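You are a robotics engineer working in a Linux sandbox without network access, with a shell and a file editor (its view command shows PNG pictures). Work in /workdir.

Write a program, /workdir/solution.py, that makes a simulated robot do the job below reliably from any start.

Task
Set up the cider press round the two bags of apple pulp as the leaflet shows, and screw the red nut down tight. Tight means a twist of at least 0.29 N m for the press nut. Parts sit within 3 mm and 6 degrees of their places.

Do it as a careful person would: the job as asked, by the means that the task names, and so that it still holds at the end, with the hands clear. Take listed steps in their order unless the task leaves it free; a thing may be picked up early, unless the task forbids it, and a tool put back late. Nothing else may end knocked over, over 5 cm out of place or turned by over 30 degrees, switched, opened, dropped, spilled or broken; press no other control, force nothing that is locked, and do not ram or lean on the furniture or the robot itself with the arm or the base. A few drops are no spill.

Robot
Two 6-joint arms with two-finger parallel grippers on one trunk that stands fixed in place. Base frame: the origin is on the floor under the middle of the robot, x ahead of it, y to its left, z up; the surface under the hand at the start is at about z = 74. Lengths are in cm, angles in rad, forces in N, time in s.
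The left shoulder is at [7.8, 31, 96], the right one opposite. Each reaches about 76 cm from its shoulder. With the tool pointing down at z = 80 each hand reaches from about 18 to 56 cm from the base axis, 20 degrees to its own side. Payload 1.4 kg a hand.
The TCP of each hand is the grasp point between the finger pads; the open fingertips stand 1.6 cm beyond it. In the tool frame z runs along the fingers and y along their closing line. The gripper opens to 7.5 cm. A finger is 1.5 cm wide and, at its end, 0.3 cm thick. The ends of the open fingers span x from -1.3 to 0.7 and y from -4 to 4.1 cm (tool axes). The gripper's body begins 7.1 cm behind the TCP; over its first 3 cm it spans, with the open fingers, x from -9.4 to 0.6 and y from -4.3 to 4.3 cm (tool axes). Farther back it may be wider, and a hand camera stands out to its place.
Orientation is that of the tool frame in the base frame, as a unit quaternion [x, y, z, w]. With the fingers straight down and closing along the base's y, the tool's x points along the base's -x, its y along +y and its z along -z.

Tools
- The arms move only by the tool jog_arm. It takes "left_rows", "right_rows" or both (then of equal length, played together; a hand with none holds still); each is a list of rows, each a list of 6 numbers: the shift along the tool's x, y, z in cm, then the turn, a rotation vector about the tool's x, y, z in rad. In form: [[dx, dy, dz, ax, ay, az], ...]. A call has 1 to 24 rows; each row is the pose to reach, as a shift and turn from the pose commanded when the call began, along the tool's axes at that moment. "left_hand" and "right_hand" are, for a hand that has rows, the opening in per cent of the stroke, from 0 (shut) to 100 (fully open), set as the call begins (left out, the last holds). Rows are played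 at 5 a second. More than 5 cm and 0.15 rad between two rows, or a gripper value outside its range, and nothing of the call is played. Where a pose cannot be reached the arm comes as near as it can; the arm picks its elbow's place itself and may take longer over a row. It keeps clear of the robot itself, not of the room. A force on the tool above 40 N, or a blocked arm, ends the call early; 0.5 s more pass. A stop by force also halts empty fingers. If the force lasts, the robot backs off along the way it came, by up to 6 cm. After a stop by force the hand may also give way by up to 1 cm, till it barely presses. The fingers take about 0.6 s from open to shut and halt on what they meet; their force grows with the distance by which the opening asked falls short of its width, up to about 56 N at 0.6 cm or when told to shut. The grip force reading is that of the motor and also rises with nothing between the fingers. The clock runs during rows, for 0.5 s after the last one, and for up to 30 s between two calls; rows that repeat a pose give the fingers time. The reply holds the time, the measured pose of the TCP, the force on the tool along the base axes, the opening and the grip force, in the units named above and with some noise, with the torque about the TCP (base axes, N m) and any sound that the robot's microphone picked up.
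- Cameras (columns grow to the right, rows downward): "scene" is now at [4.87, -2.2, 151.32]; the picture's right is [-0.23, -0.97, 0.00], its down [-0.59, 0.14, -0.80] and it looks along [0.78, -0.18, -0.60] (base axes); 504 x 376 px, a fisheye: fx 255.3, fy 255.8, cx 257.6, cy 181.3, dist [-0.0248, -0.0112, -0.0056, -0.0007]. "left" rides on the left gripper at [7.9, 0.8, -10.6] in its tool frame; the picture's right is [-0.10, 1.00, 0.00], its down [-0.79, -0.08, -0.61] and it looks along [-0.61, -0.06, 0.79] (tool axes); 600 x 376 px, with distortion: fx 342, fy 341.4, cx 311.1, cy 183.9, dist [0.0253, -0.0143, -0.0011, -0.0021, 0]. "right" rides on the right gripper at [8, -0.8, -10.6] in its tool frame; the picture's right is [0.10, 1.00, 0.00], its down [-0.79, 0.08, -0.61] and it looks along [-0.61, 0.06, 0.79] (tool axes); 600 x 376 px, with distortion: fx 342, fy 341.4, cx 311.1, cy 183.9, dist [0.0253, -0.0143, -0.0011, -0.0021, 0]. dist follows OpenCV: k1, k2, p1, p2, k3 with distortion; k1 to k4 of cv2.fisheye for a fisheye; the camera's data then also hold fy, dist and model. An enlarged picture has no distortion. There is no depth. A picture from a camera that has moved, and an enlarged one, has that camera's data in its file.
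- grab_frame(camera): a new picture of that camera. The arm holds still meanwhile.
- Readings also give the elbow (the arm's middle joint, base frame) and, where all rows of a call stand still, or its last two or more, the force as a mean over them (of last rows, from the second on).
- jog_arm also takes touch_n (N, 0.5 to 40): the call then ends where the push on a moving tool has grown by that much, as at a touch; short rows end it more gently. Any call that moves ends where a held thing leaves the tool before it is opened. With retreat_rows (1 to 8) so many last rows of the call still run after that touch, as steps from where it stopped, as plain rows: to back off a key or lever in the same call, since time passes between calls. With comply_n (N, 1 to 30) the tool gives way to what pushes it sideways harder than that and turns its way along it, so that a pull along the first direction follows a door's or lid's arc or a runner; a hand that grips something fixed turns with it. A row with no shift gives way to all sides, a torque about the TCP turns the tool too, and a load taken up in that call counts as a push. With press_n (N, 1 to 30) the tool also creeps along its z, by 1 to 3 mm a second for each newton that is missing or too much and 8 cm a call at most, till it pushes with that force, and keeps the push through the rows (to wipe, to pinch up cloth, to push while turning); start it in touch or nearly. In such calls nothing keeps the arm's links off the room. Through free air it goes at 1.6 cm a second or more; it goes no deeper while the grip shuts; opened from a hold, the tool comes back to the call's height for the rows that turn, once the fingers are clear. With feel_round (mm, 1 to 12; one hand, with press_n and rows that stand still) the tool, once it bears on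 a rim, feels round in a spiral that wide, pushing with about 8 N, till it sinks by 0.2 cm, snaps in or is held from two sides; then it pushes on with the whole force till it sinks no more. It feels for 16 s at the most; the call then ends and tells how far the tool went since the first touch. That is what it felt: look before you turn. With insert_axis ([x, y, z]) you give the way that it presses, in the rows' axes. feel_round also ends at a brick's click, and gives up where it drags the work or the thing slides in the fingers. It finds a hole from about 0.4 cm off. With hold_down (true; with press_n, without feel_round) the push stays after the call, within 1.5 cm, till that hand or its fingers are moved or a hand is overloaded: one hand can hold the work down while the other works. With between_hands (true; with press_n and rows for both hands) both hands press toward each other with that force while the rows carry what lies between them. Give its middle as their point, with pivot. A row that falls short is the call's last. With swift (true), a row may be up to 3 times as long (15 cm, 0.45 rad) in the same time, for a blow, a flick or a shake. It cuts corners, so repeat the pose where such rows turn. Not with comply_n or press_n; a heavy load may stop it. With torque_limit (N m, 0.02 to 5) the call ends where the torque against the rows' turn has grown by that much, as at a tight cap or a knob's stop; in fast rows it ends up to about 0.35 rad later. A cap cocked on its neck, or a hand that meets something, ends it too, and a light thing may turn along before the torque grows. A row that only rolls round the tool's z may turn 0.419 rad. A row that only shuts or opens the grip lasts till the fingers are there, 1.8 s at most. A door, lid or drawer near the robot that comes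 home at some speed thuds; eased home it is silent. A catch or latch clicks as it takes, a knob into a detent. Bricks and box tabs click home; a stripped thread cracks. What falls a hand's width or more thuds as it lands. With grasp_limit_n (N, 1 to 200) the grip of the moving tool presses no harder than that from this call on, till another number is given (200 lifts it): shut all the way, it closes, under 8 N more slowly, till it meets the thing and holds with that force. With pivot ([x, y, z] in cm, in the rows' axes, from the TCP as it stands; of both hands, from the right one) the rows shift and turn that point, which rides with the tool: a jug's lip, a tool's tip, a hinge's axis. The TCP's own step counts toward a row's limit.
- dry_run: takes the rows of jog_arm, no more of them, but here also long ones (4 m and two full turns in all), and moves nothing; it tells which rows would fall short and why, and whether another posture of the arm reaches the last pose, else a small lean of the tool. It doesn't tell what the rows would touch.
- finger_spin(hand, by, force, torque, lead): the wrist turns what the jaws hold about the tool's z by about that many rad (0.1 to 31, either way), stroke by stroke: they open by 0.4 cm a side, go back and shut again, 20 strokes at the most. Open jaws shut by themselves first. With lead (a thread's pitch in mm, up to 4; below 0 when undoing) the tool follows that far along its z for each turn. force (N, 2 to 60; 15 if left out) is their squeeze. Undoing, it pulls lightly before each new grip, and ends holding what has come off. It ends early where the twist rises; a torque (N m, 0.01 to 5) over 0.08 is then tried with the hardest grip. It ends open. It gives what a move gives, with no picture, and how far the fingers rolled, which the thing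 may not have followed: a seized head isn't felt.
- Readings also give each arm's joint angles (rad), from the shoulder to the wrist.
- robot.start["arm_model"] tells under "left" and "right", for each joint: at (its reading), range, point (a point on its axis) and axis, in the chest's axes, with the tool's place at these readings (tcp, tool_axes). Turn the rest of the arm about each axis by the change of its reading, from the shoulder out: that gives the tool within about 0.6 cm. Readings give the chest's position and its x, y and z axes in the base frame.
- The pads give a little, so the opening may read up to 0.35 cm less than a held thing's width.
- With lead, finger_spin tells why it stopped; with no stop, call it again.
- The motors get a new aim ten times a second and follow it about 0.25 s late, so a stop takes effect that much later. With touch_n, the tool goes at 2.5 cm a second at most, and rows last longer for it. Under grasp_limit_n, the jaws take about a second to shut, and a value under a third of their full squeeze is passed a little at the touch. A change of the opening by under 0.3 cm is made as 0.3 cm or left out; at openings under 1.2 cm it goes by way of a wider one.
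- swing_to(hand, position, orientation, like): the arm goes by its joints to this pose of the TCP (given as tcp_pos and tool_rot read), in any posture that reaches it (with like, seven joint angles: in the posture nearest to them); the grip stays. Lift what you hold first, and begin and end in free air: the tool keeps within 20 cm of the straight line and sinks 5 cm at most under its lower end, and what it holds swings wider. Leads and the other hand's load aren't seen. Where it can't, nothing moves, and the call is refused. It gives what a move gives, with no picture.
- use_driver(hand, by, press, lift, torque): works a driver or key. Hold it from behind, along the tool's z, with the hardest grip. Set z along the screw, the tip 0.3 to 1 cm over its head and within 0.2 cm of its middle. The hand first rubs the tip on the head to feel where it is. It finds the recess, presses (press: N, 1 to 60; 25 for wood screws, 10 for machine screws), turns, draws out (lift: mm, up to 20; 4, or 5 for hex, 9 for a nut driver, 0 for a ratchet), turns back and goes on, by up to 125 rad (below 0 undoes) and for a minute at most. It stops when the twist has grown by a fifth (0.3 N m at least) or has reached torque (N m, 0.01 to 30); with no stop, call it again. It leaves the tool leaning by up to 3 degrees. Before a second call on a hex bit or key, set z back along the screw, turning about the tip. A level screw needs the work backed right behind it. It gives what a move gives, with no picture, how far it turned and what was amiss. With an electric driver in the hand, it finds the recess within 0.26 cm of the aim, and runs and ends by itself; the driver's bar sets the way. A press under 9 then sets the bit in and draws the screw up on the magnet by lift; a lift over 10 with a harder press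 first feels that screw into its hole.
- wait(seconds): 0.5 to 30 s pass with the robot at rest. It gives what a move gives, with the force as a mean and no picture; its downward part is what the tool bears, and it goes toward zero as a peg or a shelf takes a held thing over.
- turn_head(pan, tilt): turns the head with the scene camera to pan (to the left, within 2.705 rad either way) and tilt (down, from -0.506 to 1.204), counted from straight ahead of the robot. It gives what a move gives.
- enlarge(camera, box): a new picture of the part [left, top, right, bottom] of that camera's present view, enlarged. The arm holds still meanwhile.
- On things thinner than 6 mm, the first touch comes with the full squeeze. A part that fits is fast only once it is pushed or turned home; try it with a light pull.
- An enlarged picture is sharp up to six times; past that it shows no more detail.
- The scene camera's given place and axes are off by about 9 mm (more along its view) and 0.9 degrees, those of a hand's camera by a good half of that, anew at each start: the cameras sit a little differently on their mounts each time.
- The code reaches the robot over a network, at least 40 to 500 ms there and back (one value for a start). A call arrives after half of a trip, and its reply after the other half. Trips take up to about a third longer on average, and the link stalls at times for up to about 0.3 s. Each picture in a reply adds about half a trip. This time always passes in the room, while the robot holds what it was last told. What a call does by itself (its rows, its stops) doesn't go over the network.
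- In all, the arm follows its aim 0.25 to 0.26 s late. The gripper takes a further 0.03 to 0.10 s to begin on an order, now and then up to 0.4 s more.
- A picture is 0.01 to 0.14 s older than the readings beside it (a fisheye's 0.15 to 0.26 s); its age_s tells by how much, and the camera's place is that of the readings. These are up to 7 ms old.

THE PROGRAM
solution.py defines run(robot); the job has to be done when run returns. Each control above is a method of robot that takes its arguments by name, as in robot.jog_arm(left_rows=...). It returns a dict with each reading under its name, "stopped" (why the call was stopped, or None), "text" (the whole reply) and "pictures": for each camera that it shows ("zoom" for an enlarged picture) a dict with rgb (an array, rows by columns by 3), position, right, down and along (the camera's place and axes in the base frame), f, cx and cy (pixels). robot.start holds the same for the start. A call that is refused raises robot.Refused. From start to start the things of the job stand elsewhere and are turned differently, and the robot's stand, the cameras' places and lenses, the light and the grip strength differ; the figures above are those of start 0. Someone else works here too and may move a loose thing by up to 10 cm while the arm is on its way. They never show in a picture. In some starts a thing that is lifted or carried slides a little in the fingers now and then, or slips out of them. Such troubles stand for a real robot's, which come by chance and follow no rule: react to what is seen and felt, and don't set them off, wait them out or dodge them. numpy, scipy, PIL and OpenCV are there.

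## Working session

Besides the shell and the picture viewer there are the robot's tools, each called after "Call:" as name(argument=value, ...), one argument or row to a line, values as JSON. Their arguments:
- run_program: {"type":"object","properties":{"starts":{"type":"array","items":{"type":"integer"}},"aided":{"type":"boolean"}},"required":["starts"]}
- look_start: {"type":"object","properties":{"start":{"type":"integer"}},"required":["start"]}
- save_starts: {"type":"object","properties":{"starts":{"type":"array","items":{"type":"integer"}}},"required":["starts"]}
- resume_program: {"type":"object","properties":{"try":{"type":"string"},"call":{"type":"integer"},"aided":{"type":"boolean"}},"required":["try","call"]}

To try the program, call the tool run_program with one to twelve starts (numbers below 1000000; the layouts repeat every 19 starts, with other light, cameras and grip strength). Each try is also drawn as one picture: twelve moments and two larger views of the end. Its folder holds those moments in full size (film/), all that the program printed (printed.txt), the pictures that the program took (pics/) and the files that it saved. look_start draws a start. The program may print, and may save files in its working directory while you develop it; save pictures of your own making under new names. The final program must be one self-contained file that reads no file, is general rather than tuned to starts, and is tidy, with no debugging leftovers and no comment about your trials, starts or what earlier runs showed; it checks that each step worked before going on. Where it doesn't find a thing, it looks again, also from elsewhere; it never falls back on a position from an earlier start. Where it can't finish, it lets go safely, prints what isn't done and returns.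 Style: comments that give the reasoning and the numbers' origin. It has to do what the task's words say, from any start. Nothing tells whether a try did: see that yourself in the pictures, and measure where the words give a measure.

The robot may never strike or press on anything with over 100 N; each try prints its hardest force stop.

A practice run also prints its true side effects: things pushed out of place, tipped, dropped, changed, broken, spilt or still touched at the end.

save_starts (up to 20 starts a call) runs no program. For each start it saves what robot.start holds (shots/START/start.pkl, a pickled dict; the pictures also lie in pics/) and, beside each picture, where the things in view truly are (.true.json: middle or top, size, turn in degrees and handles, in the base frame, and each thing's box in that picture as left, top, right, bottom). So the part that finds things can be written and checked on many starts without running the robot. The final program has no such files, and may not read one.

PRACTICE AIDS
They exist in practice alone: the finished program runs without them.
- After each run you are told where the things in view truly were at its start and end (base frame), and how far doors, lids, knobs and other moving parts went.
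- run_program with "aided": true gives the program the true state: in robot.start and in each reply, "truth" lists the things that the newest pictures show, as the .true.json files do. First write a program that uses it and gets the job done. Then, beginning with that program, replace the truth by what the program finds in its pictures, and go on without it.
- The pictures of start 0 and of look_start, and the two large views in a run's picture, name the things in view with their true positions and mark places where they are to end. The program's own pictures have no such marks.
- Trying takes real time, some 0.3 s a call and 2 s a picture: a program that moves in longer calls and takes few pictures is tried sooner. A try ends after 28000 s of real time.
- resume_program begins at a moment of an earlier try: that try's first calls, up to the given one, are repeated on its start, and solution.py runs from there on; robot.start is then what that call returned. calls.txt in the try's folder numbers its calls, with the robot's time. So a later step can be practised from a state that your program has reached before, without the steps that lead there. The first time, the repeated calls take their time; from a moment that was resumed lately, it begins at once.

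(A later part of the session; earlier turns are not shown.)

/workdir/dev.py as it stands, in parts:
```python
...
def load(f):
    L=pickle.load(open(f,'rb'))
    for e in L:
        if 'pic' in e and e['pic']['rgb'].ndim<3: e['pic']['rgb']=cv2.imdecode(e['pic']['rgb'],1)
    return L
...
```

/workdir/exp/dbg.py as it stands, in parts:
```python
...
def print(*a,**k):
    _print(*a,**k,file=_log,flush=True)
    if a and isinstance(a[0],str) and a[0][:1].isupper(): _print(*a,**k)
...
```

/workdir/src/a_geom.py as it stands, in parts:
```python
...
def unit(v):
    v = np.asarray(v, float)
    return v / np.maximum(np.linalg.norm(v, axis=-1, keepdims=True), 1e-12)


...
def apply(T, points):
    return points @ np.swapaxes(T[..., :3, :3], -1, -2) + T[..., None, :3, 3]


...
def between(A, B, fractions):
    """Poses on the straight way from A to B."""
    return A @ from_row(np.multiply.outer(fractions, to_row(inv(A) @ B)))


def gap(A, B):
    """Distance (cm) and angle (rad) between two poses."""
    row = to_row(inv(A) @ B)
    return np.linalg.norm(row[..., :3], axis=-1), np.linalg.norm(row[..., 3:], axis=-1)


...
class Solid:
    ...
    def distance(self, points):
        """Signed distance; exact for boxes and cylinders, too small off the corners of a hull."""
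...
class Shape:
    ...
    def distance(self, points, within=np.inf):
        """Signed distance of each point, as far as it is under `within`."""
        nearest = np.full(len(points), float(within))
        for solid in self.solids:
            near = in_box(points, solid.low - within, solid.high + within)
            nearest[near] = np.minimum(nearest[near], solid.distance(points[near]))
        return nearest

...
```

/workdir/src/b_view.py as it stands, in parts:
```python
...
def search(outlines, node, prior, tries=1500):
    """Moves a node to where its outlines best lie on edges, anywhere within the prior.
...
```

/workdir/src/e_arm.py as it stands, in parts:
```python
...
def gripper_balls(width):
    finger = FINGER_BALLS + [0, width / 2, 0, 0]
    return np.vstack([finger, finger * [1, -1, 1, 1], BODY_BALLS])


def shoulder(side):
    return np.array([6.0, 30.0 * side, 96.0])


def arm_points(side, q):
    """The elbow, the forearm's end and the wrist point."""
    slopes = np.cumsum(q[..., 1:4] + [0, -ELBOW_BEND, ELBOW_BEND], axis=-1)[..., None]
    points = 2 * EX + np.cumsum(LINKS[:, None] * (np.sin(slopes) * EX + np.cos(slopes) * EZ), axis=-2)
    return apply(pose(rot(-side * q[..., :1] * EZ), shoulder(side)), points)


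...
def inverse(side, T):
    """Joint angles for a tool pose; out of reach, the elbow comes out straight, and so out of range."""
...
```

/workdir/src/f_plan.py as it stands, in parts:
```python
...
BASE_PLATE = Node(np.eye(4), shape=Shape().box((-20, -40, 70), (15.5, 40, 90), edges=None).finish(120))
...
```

Call:
run_program(
  starts=[3,5],
)

```text
start 3: the program ran to its end; ended at 63 s after 454 calls; force stops 0; side effects: none; picture: runs/023_start3/film.png
truly, at the start (base frame, cm): press pan middle [56.7, 0.0, 83.8], turned -94.0 degrees; oak stave middle [44.4, 25.4, 78.9], turned -15.0 degrees; oak stave middle [40.6, 37.7, 78.9], turned 47.0 degrees; oak stave middle [38.1, 30.6, 78.9], turned 68.0 degrees; oak stave middle [58.5, 28.0, 78.9], turned -90.0 degrees; oak stave middle [64.5, 28.0, 78.9], turned -90.0 degrees; oak stave middle [43.5, 20.2, 78.9], turned -91.0 degrees; oak stave middle [46.5, 21.0, 78.9], turned -90.0 degrees; oak stave middle [54.8, 20.8, 78.9], turned 110.0 degrees; oak stave middle [49.5, 19.5, 78.9], turned -70.0 degrees; oak stave middle [71.0, 15.3, 78.5], turned -177.0 degrees; basket hoop middle [59.3, -32.5, 75.3], turned -90.0 degrees; pulp bag middle [61.5, 34.4, 77.6], turned 174.0 degrees; half board middle [46.6, -35.2, 76.1], turned -90.0 degrees; press block middle [39.5, -21.0, 75.9], turned 0.0 degrees; pulp bag middle [51.3, 41.7, 77.6], turned -5.0 degrees
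truly, at the end (base frame, cm): press pan middle [56.7, 0.0, 83.8], turned -94.0 degrees; oak stave middle [44.4, 25.4, 78.9], turned -15.0 degrees; oak stave middle [40.6, 37.7, 78.9], turned 47.0 degrees; oak stave middle [38.1, 30.6, 78.9], turned 68.0 degrees; oak stave middle [58.5, 28.0, 78.9], turned -90.0 degrees; oak stave middle [64.5, 28.0, 78.9], turned -90.0 degrees; oak stave middle [43.5, 20.2, 78.9], turned -91.0 degrees; oak stave middle [46.5, 21.0, 78.9], turned -90.0 degrees; oak stave middle [54.8, 20.8, 78.9], turned 110.0 degrees; oak stave middle [49.5, 19.5, 78.9], turned -70.0 degrees; oak stave middle [71.0, 15.3, 78.5], turned -177.0 degrees; basket hoop middle [59.3, -32.5, 75.3], turned -90.0 degrees; pulp bag middle [61.5, 34.4, 77.6], turned 174.0 degrees; half board middle [46.6, -35.2, 76.1], turned -90.0 degrees; press block middle [39.5, -21.0, 75.9], turned 0.0 degrees; pulp bag middle [51.3, 41.7, 77.6], turned -5.0 degrees

start 5: the program ran to its end; ended at 37 s after 454 calls; force stops 0; side effects: none; picture: runs/023_start5/film.png
truly, at the start (base frame, cm): press pan middle [57.0, -8.4, 83.8], turned 88.0 degrees; oak stave middle [38.6, 19.8, 78.9], turned -98.0 degrees; oak stave middle [42.5, 15.9, 78.9], turned 67.0 degrees; oak stave middle [52.0, 23.0, 78.9], turned 3.0 degrees; oak stave middle [46.9, 35.9, 78.5], turned 177.0 degrees; oak stave middle [67.6, 15.1, 78.9], turned 73.0 degrees; oak stave middle [40.5, 11.0, 78.9], turned -90.0 degrees; oak stave middle [46.5, 11.0, 78.9], turned -90.0 degrees; oak stave middle [52.5, 11.0, 78.9], turned -90.0 degrees; oak stave middle [49.9, 13.8, 78.9], turned 93.0 degrees; oak stave middle [64.5, 11.0, 78.9], turned -90.0 degrees; basket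 hoop middle [59.3, -42.5, 75.3], turned -90.0 degrees; pulp bag middle [61.8, 27.6, 77.6], turned -53.0 degrees; half board middle [46.6, -45.2, 76.1], turned -90.0 degrees; press block middle [39.5, -31.0, 75.9], turned 0.0 degrees; pulp bag middle [45.0, 28.0, 77.6], turned 0.0 degrees
truly, at the end (base frame, cm): press pan middle [57.0, -8.4, 83.8], turned 88.0 degrees; oak stave middle [38.6, 19.8, 78.9], turned -98.0 degrees; oak stave middle [42.5, 15.9, 78.9], turned 67.0 degrees; oak stave middle [52.0, 23.0, 78.9], turned 3.0 degrees; oak stave middle [46.9, 35.9, 78.5], turned 177.0 degrees; oak stave middle [67.6, 15.1, 78.9], turned 73.0 degrees; oak stave middle [40.5, 11.0, 78.9], turned -90.0 degrees; oak stave middle [46.5, 11.0, 78.9], turned -90.0 degrees; oak stave middle [52.5, 11.0, 78.9], turned -90.0 degrees; oak stave middle [49.9, 13.8, 78.9], turned 93.0 degrees; oak stave middle [64.5, 11.0, 78.9], turned -90.0 degrees; basket hoop middle [59.3, -42.5, 75.3], turned -90.0 degrees; pulp bag middle [61.8, 27.6, 77.6], turned -53.0 degrees; half board middle [46.6, -45.2, 76.1], turned -90.0 degrees; press block middle [39.5, -31.0, 75.9], turned 0.0 degrees; pulp bag middle [45.0, 28.0, 77.6], turned 0.0 degrees
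```

```bash
cd /workdir && export OMP_NUM_THREADS=1 OPENBLAS_NUM_THREADS=1 && cat > exp/dryfit.py <<'E'
import glob,re,collections
for f in sorted(glob.glob('src/*.py'))+['dev.py']: exec(open(f).read())
D=sum((pickle.load(open(f,'rb')) for f in glob.glob('runs/023*/dry.pkl')),[])
why=collections.Counter(); B=[]; OK=[]
for s,wild,rows,t in D:
    m=re.search(r'\(row (\d+): ([^;]*); short by ([\d.]+) cm and ([\d.]+) rad',t)
    if not m: why[(wild,t[:40])]+=1; OK+=[(s,T) for T in rows]; continue
    k=int(m[1])-1; why[(wild,m[2])]+=1; OK+=[(s,T) for T in rows[:k]]
    if 'body' in m[2] and k>0:
        d,a=gap(rows[k-1],rows[k]); fr=1-(float(m[3])/d if d>1 else float(m[4])/a)
        B.append((s,wild,k,between(rows[k-1],rows[k],np.clip(fr,0,1)),rows[k]))
if __name__=='__main__':
    print(why)
    for s,wild,k,T,_ in sorted(B,key=lambda b:(b[1],b[0]*b[3][1,3]))[::5]:
        q=inverse(s,T); cam=T@[8.9,0,-12,1]; P=apply(T,gripper_balls(3.5)[:,:3]); w=arm_points(s,q)
        print(s,int(wild),k,'tcp',T[:3,3].round(1)*[1,s,1],'cam',cam[:3].round(1)*[1,s,1],'wrist',w[2].round(1)*[1,s,1],'plate %.1f'%(BASE_PLATE.shape.distance(P)-gripper_balls(3.5)[:,3]).min(),q.round(1))
E
python3 exp/dryfit.py
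```

```text
Counter({(False, "the arm would meet the robot's body"): 495, (False, 'every row is in reach'): 304, (True, 'every row is in reach'): 50, (False, 'joint 6 at its end (1 is at the shoulder)'): 33, (True, "the arm would meet the robot's body"): 9, (False, 'joint 4 at its end (1 is at the shoulder)'): 6, (True, 'joint 6 at its end (1 is at the shoulder)'): 2, (True, "the arm can't take that pose from this posture"): 1})
1 0 18 tcp [ 26.3 -17.2  76.6] cam [ 16.9 -11.5  86.7] wrist [30.  -9.3 91.4] plate -1.5 [1.  0.9 1.6 0.3 1.4 1.1]
-1 0 21 tcp [ 12.6 -12.6  89.7] cam [ 3.2 -3.9 97.3] wrist [ 15.9  -2.9 103.5] plate -2.8 [1.3 0.2 2.1 0.1 1.5 1.1]
1 0 21 tcp [22.5 -9.4 78.5] cam [13.5 -1.8 87.7] wrist [25.7 -3.9 94.5] plate -4.9 [1.  0.6 1.9 0.2 1.4 0.7]
1 0 16 tcp [28.8 -8.2 70.5] cam [18.  -5.7 80.4] wrist [29.7  0.3 85.4] plate -0.4 [ 0.9  0.8  2.  -0.2  1.5  1.2]
1 0 18 tcp [22.2 -6.6 85.1] cam [12.   0.7 93.3] wrist [ 16.5 -10.3 100.9] plate -0.7 [1.3 0.6 1.6 0.8 2.1 0.3]
1 0 10 tcp [21.5 -5.5 74.2] cam [14.7 -7.1 87.4] wrist [27.3 -1.4 89.9] plate -3.7 [1.  0.7 1.9 0.5 1.4 1.4]
-1 0 15 tcp [24.7 -4.3 71.8] cam [17.7 -1.7 84.8] wrist [31.5 -2.5 87.5] plate -0.7 [0.9 0.9 1.7 0.6 1.4 0.8]
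-1 0 8 tcp [21.5 -3.5 73.9] cam [22.6  1.7 87.8] wrist [ 25.4 -12.1  88.3] plate 2.5 [ 1.1  1.2  1.1  1.2  1.5 -0.3]
-1 0 21 tcp [20.7 -2.9 82.4] cam [ 6.6 -4.4 87.1] wrist [15.  -7.  98.1] plate -5.8 [1.3 0.6 1.7 0.9 2.2 1.3]
-1 0 21 tcp [11.  -1.8 87.6] cam [ 1.  -3.7 98.6] wrist [ 13.4  -0.8 104.6] plate -4.1 [1.3 0.2 2.  0.9 1.7 1.5]
1 0 13 tcp [23.1 -0.7 84.9] cam [21.8 12.6 91.7] wrist [ 15.6   3.  100. ] plate -0.7 [ 1.2  0.1  2.4  0.   1.8 -0.7]
1 0 17 tcp [25.  -0.3 77.9] cam [22.6  9.5 88.9] wrist [20.3 -3.3 94.2] plate 1.9 [ 1.2  0.6  2.   0.4  1.8 -0.5]
1 0 10 tcp [21.6  1.  76.8] cam [20.1 -4.1 90.7] wrist [25.6  8.9 91.5] plate 1.7 [0.8 0.5 2.3 0.3 1.3 2. ]
1 0 11 tcp [21.3  1.8 74.2] cam [15.9  5.2 87.8] wrist [29.8  7.3 88.1] plate -2.5 [0.8 0.7 2.1 0.3 1.2 0.9]
1 0 11 tcp [29.1  2.3 81.3] cam [16.2 -2.6 86.8] wrist [24.6  0.4 97.7] plate -2.2 [1.  0.5 2.  0.6 2.1 1.3]
1 0 17 tcp [22.   3.3 84.4] cam [24.  11.5 96.7] wrist [ 19.9  -1.3 100.9] plate -0.6 [ 1.2  0.4  1.9  0.8  1.6 -0.7]
-1 0 19 tcp [19.6  3.9 76.4] cam [ 9.9  2.6 87.7] wrist [21.9  7.9 92.9] plate -5.2 [0.9 0.4 2.4 0.2 1.6 1.3]
-1 0 16 tcp [24.   4.6 81.9] cam [27.7 14.5 92.5] wrist [21.1  3.8 98.8] plate -0.6 [ 1.   0.3  2.2  0.5  1.5 -1. ]
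1 0 20 tcp [23.   5.4 79.6] cam [23.3 15.6 90.5] wrist [22.8  2.9 96.6] plate 2.0 [ 1.   0.4  2.1  0.5  1.5 -0.6]
1 0 15 tcp [19.6  6.3 87.7] cam [ 11.9  10.1 100. ] wrist [ 20.4  -0.6 103.4] plate 0.7 [1.1 0.4 1.8 1.1 1.8 0.3]
1 0 14 tcp [16.9  6.6 88.8] cam [ 5.   6.9 97.8] wrist [ 16.   11.6 105.2] plate -0.5 [ 1.1 -0.3  2.5  0.6  1.7  1.3]
-1 0 17 tcp [29.   7.3 82.7] cam [18.3 -2.  87.2] wrist [18.5  8.8 96.2] plate -0.1 [1.  0.1 2.5 0.2 2.3 2. ]
-1 0 16 tcp [22.   9.  78.3] cam [15.9 13.1 91.3] wrist [24.   1.9 93.8] plate -1.5 [1.  0.6 2.  0.8 1.7 0.1]
1 0 20 tcp [22.5  9.8 75.5] cam [14.8  4.8 87.2] wrist [27.7  8.2 91.8] plate -3.6 [0.8 0.6 2.1 0.6 1.7 1.1]
1 0 21 tcp [27.  10.7 73.7] cam [17.6 18.2 82.5] wrist [27.7 12.7 90.7] plate -0.8 [ 0.7  0.4  2.4 -0.   1.5  0.1]
-1 0 10 tcp [20.2 10.9 77. ] cam [ 9.4 12.5 87.3] wrist [21.7 11.3 94.2] plate -5.6 [0.9 0.2 2.5 0.3 1.7 0.8]
1 0 20 tcp [17.6 11.2 82.5] cam [ 7.   5.4 91.3] wrist [19.4  3.3 97.6] plate -1.6 [1.1 0.4 2.1 1.1 1.9 1.2]
-1 0 15 tcp [21.9 12.1 85.1] cam [12.1 19.3 93.8] wrist [ 16.7   8.1 101. ] plate -0.8 [1.1 0.  2.4 0.5 2.  0.1]
1 0 16 tcp [22.6 12.3 87.4] cam [ 18.4  19.2 100. ] wrist [ 12.6   6.3 100. ] plate -2.2 [ 1.3  0.1  2.4  0.7  2.2 -0.6]
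1 0 19 tcp [20.8 13.  82.9] cam [16.9 22.9 93.4] wrist [24.1 12.6 99.8] plate 0.8 [ 0.8  0.1  2.4  0.6  1.4 -0.3]
1 0 9 tcp [24.8 13.2 80.7] cam [13.9  5.4 87.1] wrist [25.5  3.8 95. ] plate -4.5 [0.9 0.6 1.9 1.  2.1 1.2]
1 0 15 tcp [15.8 13.7 88.9] cam [ 18.   22.4 100.9] wrist [  8.2  12.8 104.3] plate -2.2 [ 1.4 -0.4  2.6  0.8  1.8 -0.9]
1 0 19 tcp [18.9 14.1 62.9] cam [19.3 26.7 70.9] wrist [21.7 16.  79.7] plate -0.6 [ 0.7  0.9  2.6 -0.5  1.2 -0.7]
-1 0 10 tcp [20.8 14.3 84. ] cam [16.7 22.3 96. ] wrist [ 21.7  10.  100.6] plate 0.6 [ 0.9  0.1  2.3  0.7  1.6 -0.3]
1 0 20 tcp [20.6 14.8 82.5] cam [11.6 25.3 87.9] wrist [20.6 21.7 98.2] plate -5.0 [ 0.5 -0.3  2.8  0.1  1.2 -0. ]
-1 0 8 tcp [24.7 15.6 84.8] cam [24.5 16.5 99.7] wrist [21.9  3.1 96.3] plate 2.0 [ 1.   0.5  2.   1.1  2.  -0.6]
1 0 8 tcp [22.5 16.1 75.5] cam [29.8 27.5 81.9] wrist [27.3 18.  91.9] plate 2.3 [ 0.5  0.4  2.4  0.5  1.1 -1.5]
1 0 19 tcp [20.7 16.7 65.1] cam [18.2 18.6 79.7] wrist [20.   4.8 77.5] plate -0.4 [ 1.1  1.1  2.   0.4  1.9 -0.3]
1 0 16 tcp [14.4 18.  87.9] cam [  7.2  20.8 100.7] wrist [ 20.5  17.8 104. ] plate -2.3 [ 0.7 -0.2  2.5  1.   1.5  0.4]
-1 0 19 tcp [24.5 18.6 76.4] cam [14.2 20.3 87.1] wrist [22.7  9.8 91.1] plate -4.2 [0.9 0.4 2.4 0.4 2.  0.2]
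1 0 15 tcp [14.  19.  91.4] cam [ 0.6 20.  98.1] wrist [ 10.4  20.5 108.2] plate -0.4 [ 1.1 -0.8  2.6  1.1  1.9  1.1]
1 0 17 tcp [34.5 19.5 68.4] cam [33.1 29.2 79.6] wrist [23.7 19.  81.7] plate 6.0 [ 0.6  0.9  2.7 -1.   1.7 -1.7]
-1 0 15 tcp [14.8 20.  91.9] cam [  6.6  23.  104.1] wrist [ 19.5  28.1 106.3] plate -0.3 [ 0.1 -0.5  2.5  1.1  1.1  0.4]
1 0 18 tcp [31.2 20.7 70.4] cam [24.5 32.6 76.5] wrist [21.5 21.5 84.6] plate 4.6 [ 0.5  0.8  2.9 -1.3  1.6 -1. ]
1 0 12 tcp [22.9 21.3 77.7] cam [16.2 26.9 89.9] wrist [22.7 15.  93.7] plate -2.2 [ 0.7  0.2  2.5  0.4  1.8 -0.3]
1 0 9 tcp [25.  21.6 80.4] cam [15.5 30.3 87.9] wrist [16.4 18.1 94.8] plate -2.9 [ 0.9 -0.1  2.9 -0.1  2.  -0.5]
1 0 17 tcp [16.6 22.1 89.9] cam [13.3 36.6 91.7] wrist [ 15.3  31.1 104.5] plate -1.2 [-0.1 -0.8  2.7  1.1  0.8 -1.4]
1 0 19 tcp [21.  22.4 65.3] cam [24.1 33.8 74.5] wrist [19.8 23.  82.5] plate -2.1 [ 0.5  0.8  2.8 -0.6  1.3 -1.4]
1 0 6 tcp [27.5 22.8 85.6] cam [24.2 26.8 99.6] wrist [18.2 14.3 97.2] plate 1.0 [ 0.9 -0.   2.6  0.5  2.2 -1.1]
1 0 13 tcp [27.1 23.3 74.1] cam [33.6 27.2 87. ] wrist [24.7 16.6 89.8] plate 1.9 [ 0.6  0.4  2.5  0.4  1.7 -1.7]
1 0 11 tcp [22.3 23.9 86.9] cam [12.9 27.1 98.1] wrist [ 21.4  16.8 102.6] plate 2.4 [ 0.7 -0.2  2.5  0.8  1.9 -0.1]
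1 0 21 tcp [22.3 24.6 77.8] cam [11.5 25.3 88.1] wrist [22.9 19.8 94.3] plate -4.8 [0.5 0.1 2.7 0.3 1.9 0.2]
1 0 17 tcp [18.6 25.  89.9] cam [ 11.4  30.8 101.6] wrist [ 19.6  20.5 106.5] plate 0.9 [ 0.6 -0.4  2.5  1.   1.7 -0.2]
1 0 20 tcp [20.1 25.1 90.3] cam [22.2 38.5 96.5] wrist [ 16.6  30.2 106.4] plate 1.8 [-0.  -0.7  2.6  1.1  1.  -1.9]
1 0 12 tcp [20.5 25.4 94.6] cam [ 14.4  36.8 102.1] wrist [ 12.6  25.2 109.9] plate 4.5 [ 0.6 -1.   2.6  1.   1.7 -0.9]
-1 0 16 tcp [24.2 25.9 72.7] cam [18.7 15.7 82. ] wrist [28.3 23.1 89.2] plate 0.3 [0.3 0.5 2.5 0.4 1.9 1.1]
1 0 9 tcp [19.2 26.4 88.1] cam [10.8 34.1 97.7] wrist [ 20.3  27.  105.3] plate 1.0 [ 0.2 -0.5  2.6  0.9  1.4 -0.5]
1 0 14 tcp [15.9 26.9 86.5] cam [18.1 41.4 89.4] wrist [ 22.7  34.1 100.5] plate -2.0 [-0.2 -0.   2.5  1.3  1.  -1.9]
1 0 18 tcp [22.2 27.3 79.9] cam [14.7 34.9 90.4] wrist [23.1 25.7 97. ] plate -2.5 [ 0.2 -0.1  2.7  0.4  1.5 -0.6]
-1 0 19 tcp [28.8 27.5 74.7] cam [17.8 25.4 84.6] wrist [29.7 27.6 91.9] plate -0.6 [0.1 0.3 2.6 0.1 1.6 0.3]
-1 0 9 tcp [25.9 27.9 80.6] cam [29.9 21.5 93.5] wrist [24.4 34.1 96.6] plate 2.2 [-0.2  0.   2.6  0.6  1.4  1.8]
-1 0 14 tcp [30.6 28.7 78.3] cam [17.7 24.  84.2] wrist [27.7 22.6 94.1] plate -0.7 [0.3 0.2 2.6 0.  2.1 0.4]
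-1 0 19 tcp [20.5 29.3 80.4] cam [19.8 24.8 94.6] wrist [27.7 36.5 94.3] plate 2.7 [-0.3  0.3  2.4  0.8  1.4  0.7]
-1 0 18 tcp [20.9 29.5 83.9] cam [22.8 40.7 93.7] wrist [ 24.9  28.6 100.6] plate 2.3 [ 0.1 -0.1  2.5  0.9  1.4 -1.5]
1 0 20 tcp [20.9 30.1 73.9] cam [16.4 35.1 87.3] wrist [27.2 26.3 89.5] plate -2.0 [ 0.2  0.4  2.5  0.3  1.6 -0.5]
-1 0 12 tcp [19.7 30.5 79.8] cam [11.  33.8 91.4] wrist [23.1 28.7 96.5] plate -1.5 [ 0.1 -0.1  2.7  0.5  1.6 -0.3]
-1 0 5 tcp [29.3 31.1 80.1] cam [16.2 32.6 87.1] wrist [25.9 30.6 97. ] plate -2.2 [-0.  -0.1  2.7  0.   1.5 -0.2]
-1 0 17 tcp [25.5 31.6 75.3] cam [17.1 27.9 87.1] wrist [28.4 34.9 91.9] plate -1.3 [-0.2  0.3  2.5  0.2  1.5  0.3]
-1 0 19 tcp [15.7 32.1 93.8] cam [ 10.2  40.1 105.2] wrist [ 21.3  33.  110. ] plate 1.9 [-0.2 -0.4  2.3  1.4  1.4 -0.9]
1 0 9 tcp [20.8 32.5 82.2] cam [23.8 22.8 93.2] wrist [25.7 35.8 98.3] plate 2.5 [-0.3  0.1  2.5  0.9  1.7  1.3]
-1 0 11 tcp [23.7 33.  74.5] cam [27.6 27.1 87.6] wrist [25.4 40.8 89.7] plate 3.0 [-0.5  0.5  2.5  0.4  1.5  1.3]
1 0 16 tcp [20.4 33.2 82.4] cam [17.8 41.7 94.4] wrist [26.5 31.4 98.3] plate 2.3 [-0.1  0.1  2.5  0.8  1.5 -1. ]
-1 0 16 tcp [17.9 33.6 88.8] cam [  9.1  35.8 100.7] wrist [ 18.2  25.5 104. ] plate -0.4 [ 0.4 -0.5  2.6  1.   1.9 -0.4]
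-1 0 9 tcp [20.5 34.  86.9] cam [22.  26.8 99.9] wrist [ 19.5  40.3 102.8] plate -0.1 [-0.7 -0.3  2.5  0.9  1.5  1.1]
-1 0 17 tcp [23.6 34.5 84.3] cam [17.  45.7 91.5] wrist [ 16.8  34.5 100.1] plate 0.1 [-0.4 -0.7  2.9  0.6  1.2 -1.7]
-1 0 11 tcp [23.3 35.1 86.3] cam [ 26.4  34.5 100.9] wrist [22.3 21.6 96.9] plate 0.4 [ 0.5  0.1  2.6  0.9  2.1 -1.3]
-1 0 15 tcp [23.5 35.9 82.1] cam [19.3 45.4 92.9] wrist [20.8 32.7 98.8] plate 1.5 [-0.2 -0.3  2.8  0.5  1.5 -1.5]
-1 0 10 tcp [23.4 36.3 90.9] cam [ 9.1 36.  95.2] wrist [ 17.   36.5 106.9] plate 2.3 [-0.5 -0.8  2.7  0.7  1.3 -0.4]
1 0 13 tcp [19.3 36.6 83.1] cam [13.8 37.7 96.9] wrist [25.8 30.4 97.7] plate 1.9 [-0.   0.   2.5  0.7  1.8 -0.5]
1 0 10 tcp [19.7 37.  88.7] cam [16.7 25.8 98.1] wrist [ 13.7  37.8 104.8] plate 0.0 [-0.8 -0.8  2.7  0.8  1.5  0.9]
1 0 16 tcp [19.9 37.3 86.5] cam [18.2 25.2 95.1] wrist [ 24.1  35.3 103. ] plate 1.5 [-0.3 -0.2  2.5  0.9  2.   0.9]
-1 0 17 tcp [21.6 37.8 68.2] cam [16.9 42.8 81.4] wrist [27.3 33.7 83.9] plate 0.2 [-0.2  0.7  2.5  0.   1.7 -0.9]
-1 0 14 tcp [21.6 38.2 76. ] cam [16.6 33.  89. ] wrist [24.4 44.3 91.8] plate -1.8 [-0.7  0.4  2.5  0.4  1.5  0.3]
1 0 20 tcp [22.1 38.8 76.2] cam [18.4 25.7 82.3] wrist [27.8 31.7 90.8] plate -0.0 [-0.1  0.4  2.5  0.4  2.2  0.9]
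-1 0 5 tcp [28.1 39.1 80. ] cam [29.9 33.8 93.8] wrist [21.  44.6 94.6] plate 3.4 [-0.8  0.1  2.6  0.3  1.3  1.5]
1 0 20 tcp [25.6 40.1 70.3] cam [17.5 40.6 82.9] wrist [28.3 31.9 85.2] plate -0.8 [-0.1  0.6  2.6 -0.2  1.9 -0.7]
1 0 19 tcp [23.3 41.1 73.7] cam [22.1 31.9 85.4] wrist [22.1 45.1 90.4] plate 2.4 [-0.8  0.4  2.6  0.1  1.5  0.8]
1 0 19 tcp [18.9 42.1 88.4] cam [ 12.7  41.4 102. ] wrist [ 23.8  32.8 101.9] plate 1.2 [-0.2 -0.2  2.5  0.8  2.  -0.8]
-1 0 20 tcp [18.3 42.3 79.9] cam [ 5.5 46.6 86.4] wrist [16.1 52.9 93.2] plate 1.6 [-1.2  0.4  2.3  0.9  1.  -1.1]
1 0 13 tcp [17.2 42.9 81.7] cam [ 4.5 42.5 89.6] wrist [14.4 48.2 97.8] plate -0.4 [-1.1 -0.   2.6  0.6  1.1 -0.8]
1 0 16 tcp [23.9 43.5 76.9] cam [13.6 40.5 87.3] wrist [26.2 39.6 93.5] plate -2.4 [-0.4  0.2  2.6  0.1  1.7 -0.4]
1 0 18 tcp [13.3 44.  81.4] cam [13.5 41.  96. ] wrist [18.2 54.1 94.4] plate 2.2 [-1.1  0.4  2.2  0.9  1.6  0.1]
1 0 9 tcp [22.3 44.9 79.1] cam [23.4 30.4 82.9] wrist [23.7 37.9 94.8] plate 2.4 [-0.4  0.   2.7  0.2  2.2  1.1]
1 0 21 tcp [19.9 45.6 82. ] cam [ 9.4 50.  91.7] wrist [20.5 45.6 99.2] plate 1.9 [-0.8 -0.   2.5  0.6  1.4 -1.2]
1 0 16 tcp [20.2 46.4 84.7] cam [24.4 36.  94.6] wrist [ 17.9  46.4 101.7] plate 2.3 [-0.9 -0.2  2.5  0.6  1.7  1.1]
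-1 0 13 tcp [22.4 46.7 75.4] cam [10.9 51.4 83.7] wrist [19.5 44.  92.1] plate 2.7 [-0.8  0.2  2.8 -0.1  1.3 -1.3]
-1 0 16 tcp [12.6 48.3 80. ] cam [ 6.5 45.2 93.3] wrist [18.1 52.9 95.6] plate 3.3 [-1.1  0.3  2.3  0.7  1.6 -0.5]
1 0 19 tcp [18.8 49.2 84.9] cam [21.3 51.4 99.5] wrist [22.4 37.6 97.1] plate -0.1 [-0.4 -0.1  2.7  0.5  2.1 -1.9]
-1 0 13 tcp [15.6 52.4 80.7] cam [18.1 38.8 86.4] wrist [20.5 48.2 96.6] plate -0.3 [-0.9  0.1  2.5  0.3  2.1  0.6]
-1 1 8 tcp [ 31.4 -31.7  78.3] cam [ 18.7 -25.2  73.6] wrist [ 20.5 -21.7  87.1] plate 0.3 [ 1.3  1.2  1.2 -0.5  2.2  0.5]
1 1 19 tcp [10.4 18.7 65.4] cam [ 8.7 31.3 73.1] wrist [19.8 24.5 78.5] plate -6.0 [ 0.4  1.   2.7 -0.4  0.9 -0.5]
```

```bash
cd /workdir && export OMP_NUM_THREADS=1 OPENBLAS_NUM_THREADS=1 && cat > exp/dryfit2.py <<'E'
exec(open('exp/dryfit.py').read().split("if __name__")[0])
from scipy.optimize import least_squares
M=np.diag([1,-1,1,1.])
def mir(s,T): return T if s>0 else M@T@M
Tb=np.array([mir(b[0],b[3]) for b in B]); To=np.array([mir(*o) for o in OK])[::3]
Tb=Tb[Tb[:,2,3]>73]; To=To[To[:,2,3]>73]
def parts(p,T):
    # capsule along the hand
    a,b=np.array([p[0],0,p[1]]),np.array([p[2],0,p[3]])
    P=apply(T,np.linspace(a,b,9)); x,y,z=np.moveaxis(P,-1,0)
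    d=np.stack([x-p[4],np.abs(y)-p[5],z-p[6],p[7]-z]); box=(np.sqrt((np.maximum(d,0)**2).sum(0))+np.minimum(d.max(0),0)).min(1)-p[8]
    col=np.sqrt((x-p[9])**2+(y-p[10])**2+(z-z.clip(p[11],p[12]))**2).min(1)-p[13]
    w=arm_points(1,inverse(1,T)); e=w[:,0]; sh=shoulder(1)+2*unit((e-shoulder(1))*[1,1,0]+1e-9)*0
    W=w[:,2]; colw=np.sqrt((W[:,0]-p[9])**2+(W[:,1]-p[10])**2+(W[:,2]-W[:,2].clip(p[11],p[12]))**2)-p[14]
    return np.stack([box,col,colw],1)
def res(p): return np.r_[parts(p,Tb).min(1),np.minimum(parts(p,To).min(1),0)]
best=None
for seed in range(6):
    p0=np.array([-2,-2,-4,-12,12,40,87,85,6,6,30,88,96,13,13.])+np.random.default_rng(seed).normal(size=15)*1.5*(seed>0)
    r=least_squares(res,p0,loss='cauchy',f_scale=0.4)
    if best is None or r.cost<best.cost: best=r
    print(round(r.cost,1),r.x.round(1))
p=best.x; d=parts(p,Tb); e=d.min(1); print(np.percentile(e,[1,5,25,50,75,90,95,99]),np.bincount(d.argmin(1)))
for k in np.argsort(-e)[:25]:
    T=Tb[k]; q=inverse(1,T); w=arm_points(1,q); print(d[k].round(1),T[:3,3].round(1),w[2].round(1),w[1].round(1),q.round(2))
E
python3 exp/dryfit2.py
```

```text
68.8 [ -2.6  -4.   -0.6 -11.9  14.9  41.7  84.2  47.6   7.8   7.   30.2  88.2  95.6  11.9  11.9]
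68.7 [ -2.6  -3.9  -0.5 -11.9  14.8  41.7  84.   79.4   7.9   7.   30.2 -66.5  95.5  11.9  12. ]
68.7 [    -2.6     -3.7     -0.5    -11.9     14.9     41.7     83.9     79.7      7.8      7.      30.2 -51124.4     95.7     11.8     11.8]
125.9 [ -3.1  -8.2  -2.5  -7.2 -94.6 141.8 310.4  40.8 -31.8 -27.7  21.7  48.1  66.   55.3  34.4]
68.8 [ -2.6  -4.   -0.6 -11.9  14.8  41.7  84.1  79.4   8.    7.1  30.2  92.5  95.5  11.8  -0.4]
69.0 [-2.5 -4.6 -1.8 -8.1 14.3 41.4 84.2 14.6  8.5  6.2 30.6 94.9 94.9 13.  12.9]
[-2.958 -1.962 -0.353  0.213  1.125  2.841  3.835  4.817] [380  60   6]
[ 6.4 16.6 19.2] [17.2 -1.4 96.3] [  2.    0.6 104.2] [  2.5   4.3 110.6] [ 1.7   0.06  2.24  0.32  2.61 -0.45]
[ 5.1 15.8 20.4] [ 8.   3.4 93. ] [  5.4   1.1 109.9] [  5.4   1.9 117.2] [ 1.59  0.05  1.96  1.03  1.62 -0.42]
[ 5.  13.1 15.7] [31.4 43.6 79.7] [25.4 51.  94.1] [ 24.3  49.8 101.3] [-0.82  0.35  2.35  0.23  0.91 -0.22]
[9.6 4.9 9.1] [17.9 13.4 96.7] [ 14.5  19.8 112.3] [ 11.5  23.4 118. ] [ 0.88 -0.77  2.46  0.77  1.46 -0.1 ]
[ 4.9 12.6 13.8] [27.7 51.3 77.8] [29.7 42.6 92.5] [26.9 41.1 99.2] [-0.49  0.34  2.51 -0.15  2.02 -0.33]
[8.1 4.8 8.5] [24.2 42.2 93.4] [ 15.4  44.3 108. ] [ 13.4  41.3 114.4] [-0.99 -0.53  2.51  0.65  1.01 -0.07]
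[5.3 4.7 9.8] [22.6 35.3 90.8] [ 20.   45.3 104.5] [ 20.5  45.8 111.9] [-0.83 -0.14  2.37  1.01  0.96 -0.24]
[4.7 7.4 9.2] [30.  29.6 78.3] [28.  33.3 94.9] [ 25.5  32.9 101.9] [-0.15  0.11  2.64  0.04  1.36  0.13]
[ 4.6 18.7 22. ] [27.9 10.8 74.9] [30.4  5.5 91.1] [31.1  4.8 98.4] [0.79 0.66 1.96 0.64 1.86 0.72]
[7.1 4.5 9.4] [24.  32.5 91. ] [ 22.8  39.8 106.5] [ 22.1  39.4 113.9] [-0.53 -0.29  2.4   0.92  1.08 -0.21]
[ 4.5  8.3 10.8] [28.8 27.5 74.7] [29.7 27.6 91.9] [28.2 27.8 99.1] [0.1  0.31 2.56 0.07 1.63 0.28]
[ 4.3  8.3 10. ] [30.6 28.7 78.3] [27.7 22.6 94.1] [ 25.6  23.4 101.1] [0.33 0.17 2.62 0.04 2.08 0.37]
[4.3 6.  7. ] [30.  30.4 80.2] [26.  30.4 96.9] [ 22.5  30.4 103.5] [-0.02 -0.09  2.74 -0.01  1.6   0.16]
[ 4.3 25.9 23.5] [31.4 -5.2 81.5] [24.7 -0.5 96.6] [ 22.8   2.6 103.1] [1.02 0.44 2.09 0.09 2.01 1.37]
[4.1 5.8 7. ] [29.3 31.1 80.1] [25.9 30.6 97. ] [ 22.7  30.5 103.6] [-0.03 -0.09  2.73  0.04  1.55 -0.18]
[ 4.1 34.2 33.7] [ 26.3 -17.2  76.6] [30.  -9.3 91.4] [28.4 -6.6 98.1] [1.02 0.88 1.55 0.26 1.36 1.06]
[ 3.9 28.1 31.6] [28.2 -2.4 78.8] [27.2 -8.5 94.8] [ 28.4 -10.7 101.8] [1.07 0.94 1.27 1.28 2.05 1.79]
[5.3 3.9 7.8] [24.9 31.3 87.8] [ 23.2  38.8 103.2] [ 22.1  38.3 110.5] [-0.47 -0.25  2.51  0.72  1.17  0.22]
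[ 3.9 22.5 22.6] [29.1  2.3 81.3] [24.6  0.4 97.7] [ 24.1   1.1 105.1] [1.01 0.45 1.98 0.6  2.11 1.33]
[ 3.9  7.9 10.7] [28.  27.3 78.9] [27.6 20.7 94.8] [ 26.9  21.  102.1] [0.41 0.19 2.52 0.32 2.06 0.43]
[3.8 4.3 9.3] [20.8 22.9 88.5] [ 23.8  21.3 105.3] [ 23.3  21.5 112.7] [ 0.45 -0.24  2.41  0.9   1.59  0.02]
[ 3.8  7.6 10.4] [28.7 36.2 76.2] [28.9 25.6 89.7] [27.8 25.8 97. ] [ 0.19  0.4   2.58 -0.    2.19 -0.21]
[ 3.8  9.9 13.4] [26.4 21.4 75. ] [29.7 18.8 91.6] [29.6 18.8 99. ] [0.44 0.41 2.4  0.32 1.69 0.24]
[3.8 4.1 9.1] [21.6 34.  87.5] [ 24.9  37.2 104.1] [ 24.9  37.2 111.5] [-0.36 -0.18  2.42  0.9   1.43 -0.13]
[6.  3.8 7.3] [18.9 46.7 91.7] [ 18.1  40.3 107.6] [ 15.2  37.8 113.9] [-0.7  -0.6   2.56  0.62  1.8  -0.12]
```

```bash
cd /workdir && export OMP_NUM_THREADS=1 OPENBLAS_NUM_THREADS=1 && cat > exp/dryfit2.py <<'E'
exec(open('exp/dryfit.py').read().split("if __name__")[0])
from scipy.optimize import least_squares
M=np.diag([1,-1,1,1.])
def mir(s,T): return T if s>0 else M@T@M
Tb=np.array([mir(b[0],b[3]) for b in B]); To=np.array([mir(*o) for o in OK])[::2]
Tb=Tb[(Tb[:,2,3]>73)&(Tb[:,0,3]>14)]; To=To[(To[:,2,3]>73)&(To[:,0,3]>14)&(To[:,0,3]<34)]
def parts(p,T):
    S=p[:16].reshape(4,4); P=apply(T,S[:,:3]); x,y,z=np.moveaxis(P,-1,0); p=p[16:]
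    d=np.stack([x-p[0],np.abs(y)-p[1],z-p[2],p[3]-z]); box=(np.sqrt((np.maximum(d,0)**2).sum(0))+np.minimum(d.max(0),0))-S[:,3]
    col=np.sqrt((x-p[4])**2+(y-p[5])**2+(z-z.clip(80,p[6]))**2)-p[7]-S[:,3]
    return np.c_[box,col]
def res(p): return np.r_[parts(p,Tb).min(1),np.minimum(parts(p,To).min(1),0),0.02*(p-P0)]
P0=np.array([-2,0,-2,6, -4,0,-8,7, -2,0,-13,7, 7,0,-11,4, 15,41,84,78, 7,30,96,5.])
best=None
for seed in range(6):
    p0=P0+np.random.default_rng(seed).normal(size=24)*1.0*(seed>0)
    r=least_squares(res,p0,loss='cauchy',f_scale=0.4,max_nfev=60)
    if best is None or r.cost<best.cost: best=r
    print(round(r.cost,1),r.x.round(1))
p=best.x; d=parts(p,Tb); e=d.min(1); print(np.percentile(e,[1,5,25,50,75,90,95,99]),np.bincount(d.argmin(1)))
for k in np.argsort(-e)[:25]:
    T=Tb[k]; q=inverse(1,T); w=arm_points(1,q); print(d[k].round(1),T[:3,3].round(1),w[2].round(1),q.round(2))
E
python3 exp/dryfit2.py
```

```text
30.8 [ -0.4  -3.1   0.3   2.3  -3.7   0.3  -6.7   7.7  -3.5  -0.2 -17.6   3.8   8.6   0.9 -12.1   2.3  15.8  41.8  85.2  75.8   6.6  30.4  97.3   4.8]
31.2 [ -0.4  -3.1   0.3   2.2  -3.8   0.3  -6.7   7.7  -0.9   2.3 -13.1   3.5   8.6   0.9 -12.1   2.3  15.8  41.8  85.2  75.7   6.5  30.5  97.5   4.8]
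31.0 [ -0.4  -3.1   0.3   2.3  -3.8   0.3  -6.7   7.7  -3.5   0.9 -16.9   4.7   8.6   0.9 -12.1   2.3  15.7  41.8  85.2  75.8   6.5  30.4  97.1   5. ]
31.4 [ -0.4  -3.    0.2   2.3  -3.8   0.3  -6.7   7.7  -0.9   2.4 -13.2   3.4   8.6   0.9 -12.1   2.2  15.8  41.8  85.3  73.7   6.5  30.5  97.5   4.9]
31.2 [ -0.4  -3.1   0.4   2.2  -3.8   0.3  -6.7   7.7  -0.3   0.7 -14.9   4.5   8.6   0.9 -12.1   2.2  15.8  41.7  85.2  75.8   6.5  30.5  97.4   4.9]
31.1 [ -0.4  -3.1   0.3   2.2  -3.7   0.2  -6.7   7.7   0.1   3.6 -19.9   2.4   8.6   0.9 -12.1   2.3  15.8  41.7  85.2  75.8   6.6  30.4  97.3   4.8]
[-1.734 -0.947 -0.176  0.058  0.376  0.94   1.276  2.3  ] [ 88 186   3  82   3  27   1  38]
[ 6.   7.  15.3 13.8 26.4 20.7 21.2 13.2] [17.2 -1.4 96.3] [  2.    0.6 104.2] [ 1.7   0.06  2.24  0.32  2.61 -0.45]
[ 4.8  3.  16.4  8.2 10.3  4.9 10.3  4.8] [19.9 37.3 86.5] [ 24.1  35.3 103. ] [-0.28 -0.2   2.48  0.91  1.96  0.92]
[ 4.5  2.9 16.7 14.1  9.5  8.1 16.1  4.8] [19.9 37.5 87.2] [ 26.6  44.8 101.3] [-0.62  0.18  2.21  1.1   1.5   0.19]
[ 2.6  3.2 16.9 10.2 21.9 11.6 13.8 15.6] [16.9  6.6 88.8] [ 16.   11.6 105.2] [ 1.07 -0.27  2.46  0.59  1.73  1.29]
[ 4.5  2.3 14.3 10.6 15.   8.3 19.1 18.8] [20.6 17.  77.9] [33.2 26.  85.4] [0.15 0.86 2.07 1.03 1.12 1.07]
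[ 2.4  2.2 15.6 11.4 10.4  6.4 14.1  7. ] [19.  22.3 84.9] [28.2 23.4 99.4] [0.29 0.14 2.34 0.98 1.52 0.68]
[ 5.6  2.2 16.2 10.4 12.   7.7 14.2  7.9] [20.8 39.  85.1] [ 26.3  41.5 101.2] [-0.51  0.07  2.33  0.94  1.81  0.88]
[ 3.3  2.1 15.5 11.4  8.9  5.  12.   3.7] [19.4 26.5 84.9] [27.3 30.2 99.8] [-0.01  0.05  2.42  0.93  1.49  0.53]
[ 5.8  2.  15.5 13.2 14.3 10.9 19.5 12.4] [20.8 42.8 84.2] [23.7 52.9 97.9] [-0.91  0.4   2.09  1.09  1.52  0.78]
[ 4.2  2.  14.7  6.7  9.9  2.4  8.1  8.1] [19.6 25.4 85.9] [ 20.   22.5 102.9] [ 0.49 -0.34  2.59  0.93  1.96  1.31]
[ 5.5  1.7 14.8 14.5  9.9  6.6 15.9  8.1] [20.8 33.1 86.3] [27.3 43.5 98.3] [-0.56  0.3   2.22  1.13  1.4   0.58]
[ 7.2  1.7 14.1  9.9 16.9  8.4 11.2 10.6] [20.2 46.4 84.7] [ 17.9  46.4 101.7] [-0.94 -0.18  2.53  0.6   1.7   1.12]
[ 6.6  1.6  7.2 16.1 12.5  9.1 14.2 20.6] [27.1 23.3 74.1] [24.7 16.6 89.8] [ 0.62  0.44  2.49  0.36  1.72 -1.68]
[ 6.7  1.6 11.2 17.8 23.4 23.2 28.9 29.2] [27.2  4.1 80.4] [24.5 -2.8 96. ] [ 1.06  0.66  1.73  0.97  1.66 -1.27]
[ 6.1  1.6 12.6  9.7 15.8 10.8 19.4 15.2] [20.2 45.  78.9] [18.3 55.8 92.2] [-1.13  0.55  2.15  0.88  1.4   0.99]
[ 6.2  1.5 10.7 16.3 10.5  6.4 10.1 17.6] [27.  30.1 81.7] [23.3 21.7 96.3] [ 0.44  0.03  2.62  0.54  1.87 -1.67]
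[ 7.5  1.4 11.1 17.7 15.3 11.  15.  23.3] [16.6 53.5 81.1] [22.9 47.5 95.9] [-0.8   0.22  2.42  0.58  1.85 -1.8 ]
[ 6.7  1.4  7.1 13.7 26.3 25.2 28.9 26.8] [27.5  1.4 76.6] [22.9 -4.1 92.2] [ 1.11  0.71  1.81  0.66  1.75 -1.01]
[ 2.7  1.3 12.1  8.1  7.1  6.6 15.9  4.3] [19.2 32.3 81.3] [29.4 40.3 92.7] [-0.42  0.5   2.25  0.97  1.35 -0.1 ]
[ 7.3  1.3 10.9  8.1 17.   9.2 15.4 13.6] [19.3 47.1 78.8] [10.8 54.1 92. ] [-1.37  0.4   2.39  0.57  1.2   1.08]
[11.9  1.3 11.8 16.9 16.6  5.9  9.6 18. ] [27.9 32.4 82.4] [22.6 38.1 97.8] [-0.46 -0.09  2.65  0.53  1.37  1.9 ]
[ 4.1  5.8 20.4 16.9  2.8  1.5 10.1  1.3] [15.9 27.5 91.7] [ 21.3  25.4 107.9] [ 0.29 -0.39  2.41  1.22  1.53 -0.27]
[ 3.7  1.3  9.2 13.2 12.9 10.  12.9 17.6] [24.7 17.3 75.4] [26.1 20.8 92.2] [ 0.43  0.28  2.57  0.29  1.1  -1.6 ]
[ 7.   1.3 10.5 12.7 17.2 13.2 12.8 14.2] [27.6 13.8 83.9] [18.8 11.7 98.5] [ 0.96 -0.03  2.59  0.23  1.86 -1.07]
[ 4.6  6.7 21.  16.6  5.2  3.4 11.5  1.2] [18.2 29.  91.6] [ 23.9  29.7 107.8] [ 0.02 -0.31  2.36  1.17  1.47 -0.17]
```

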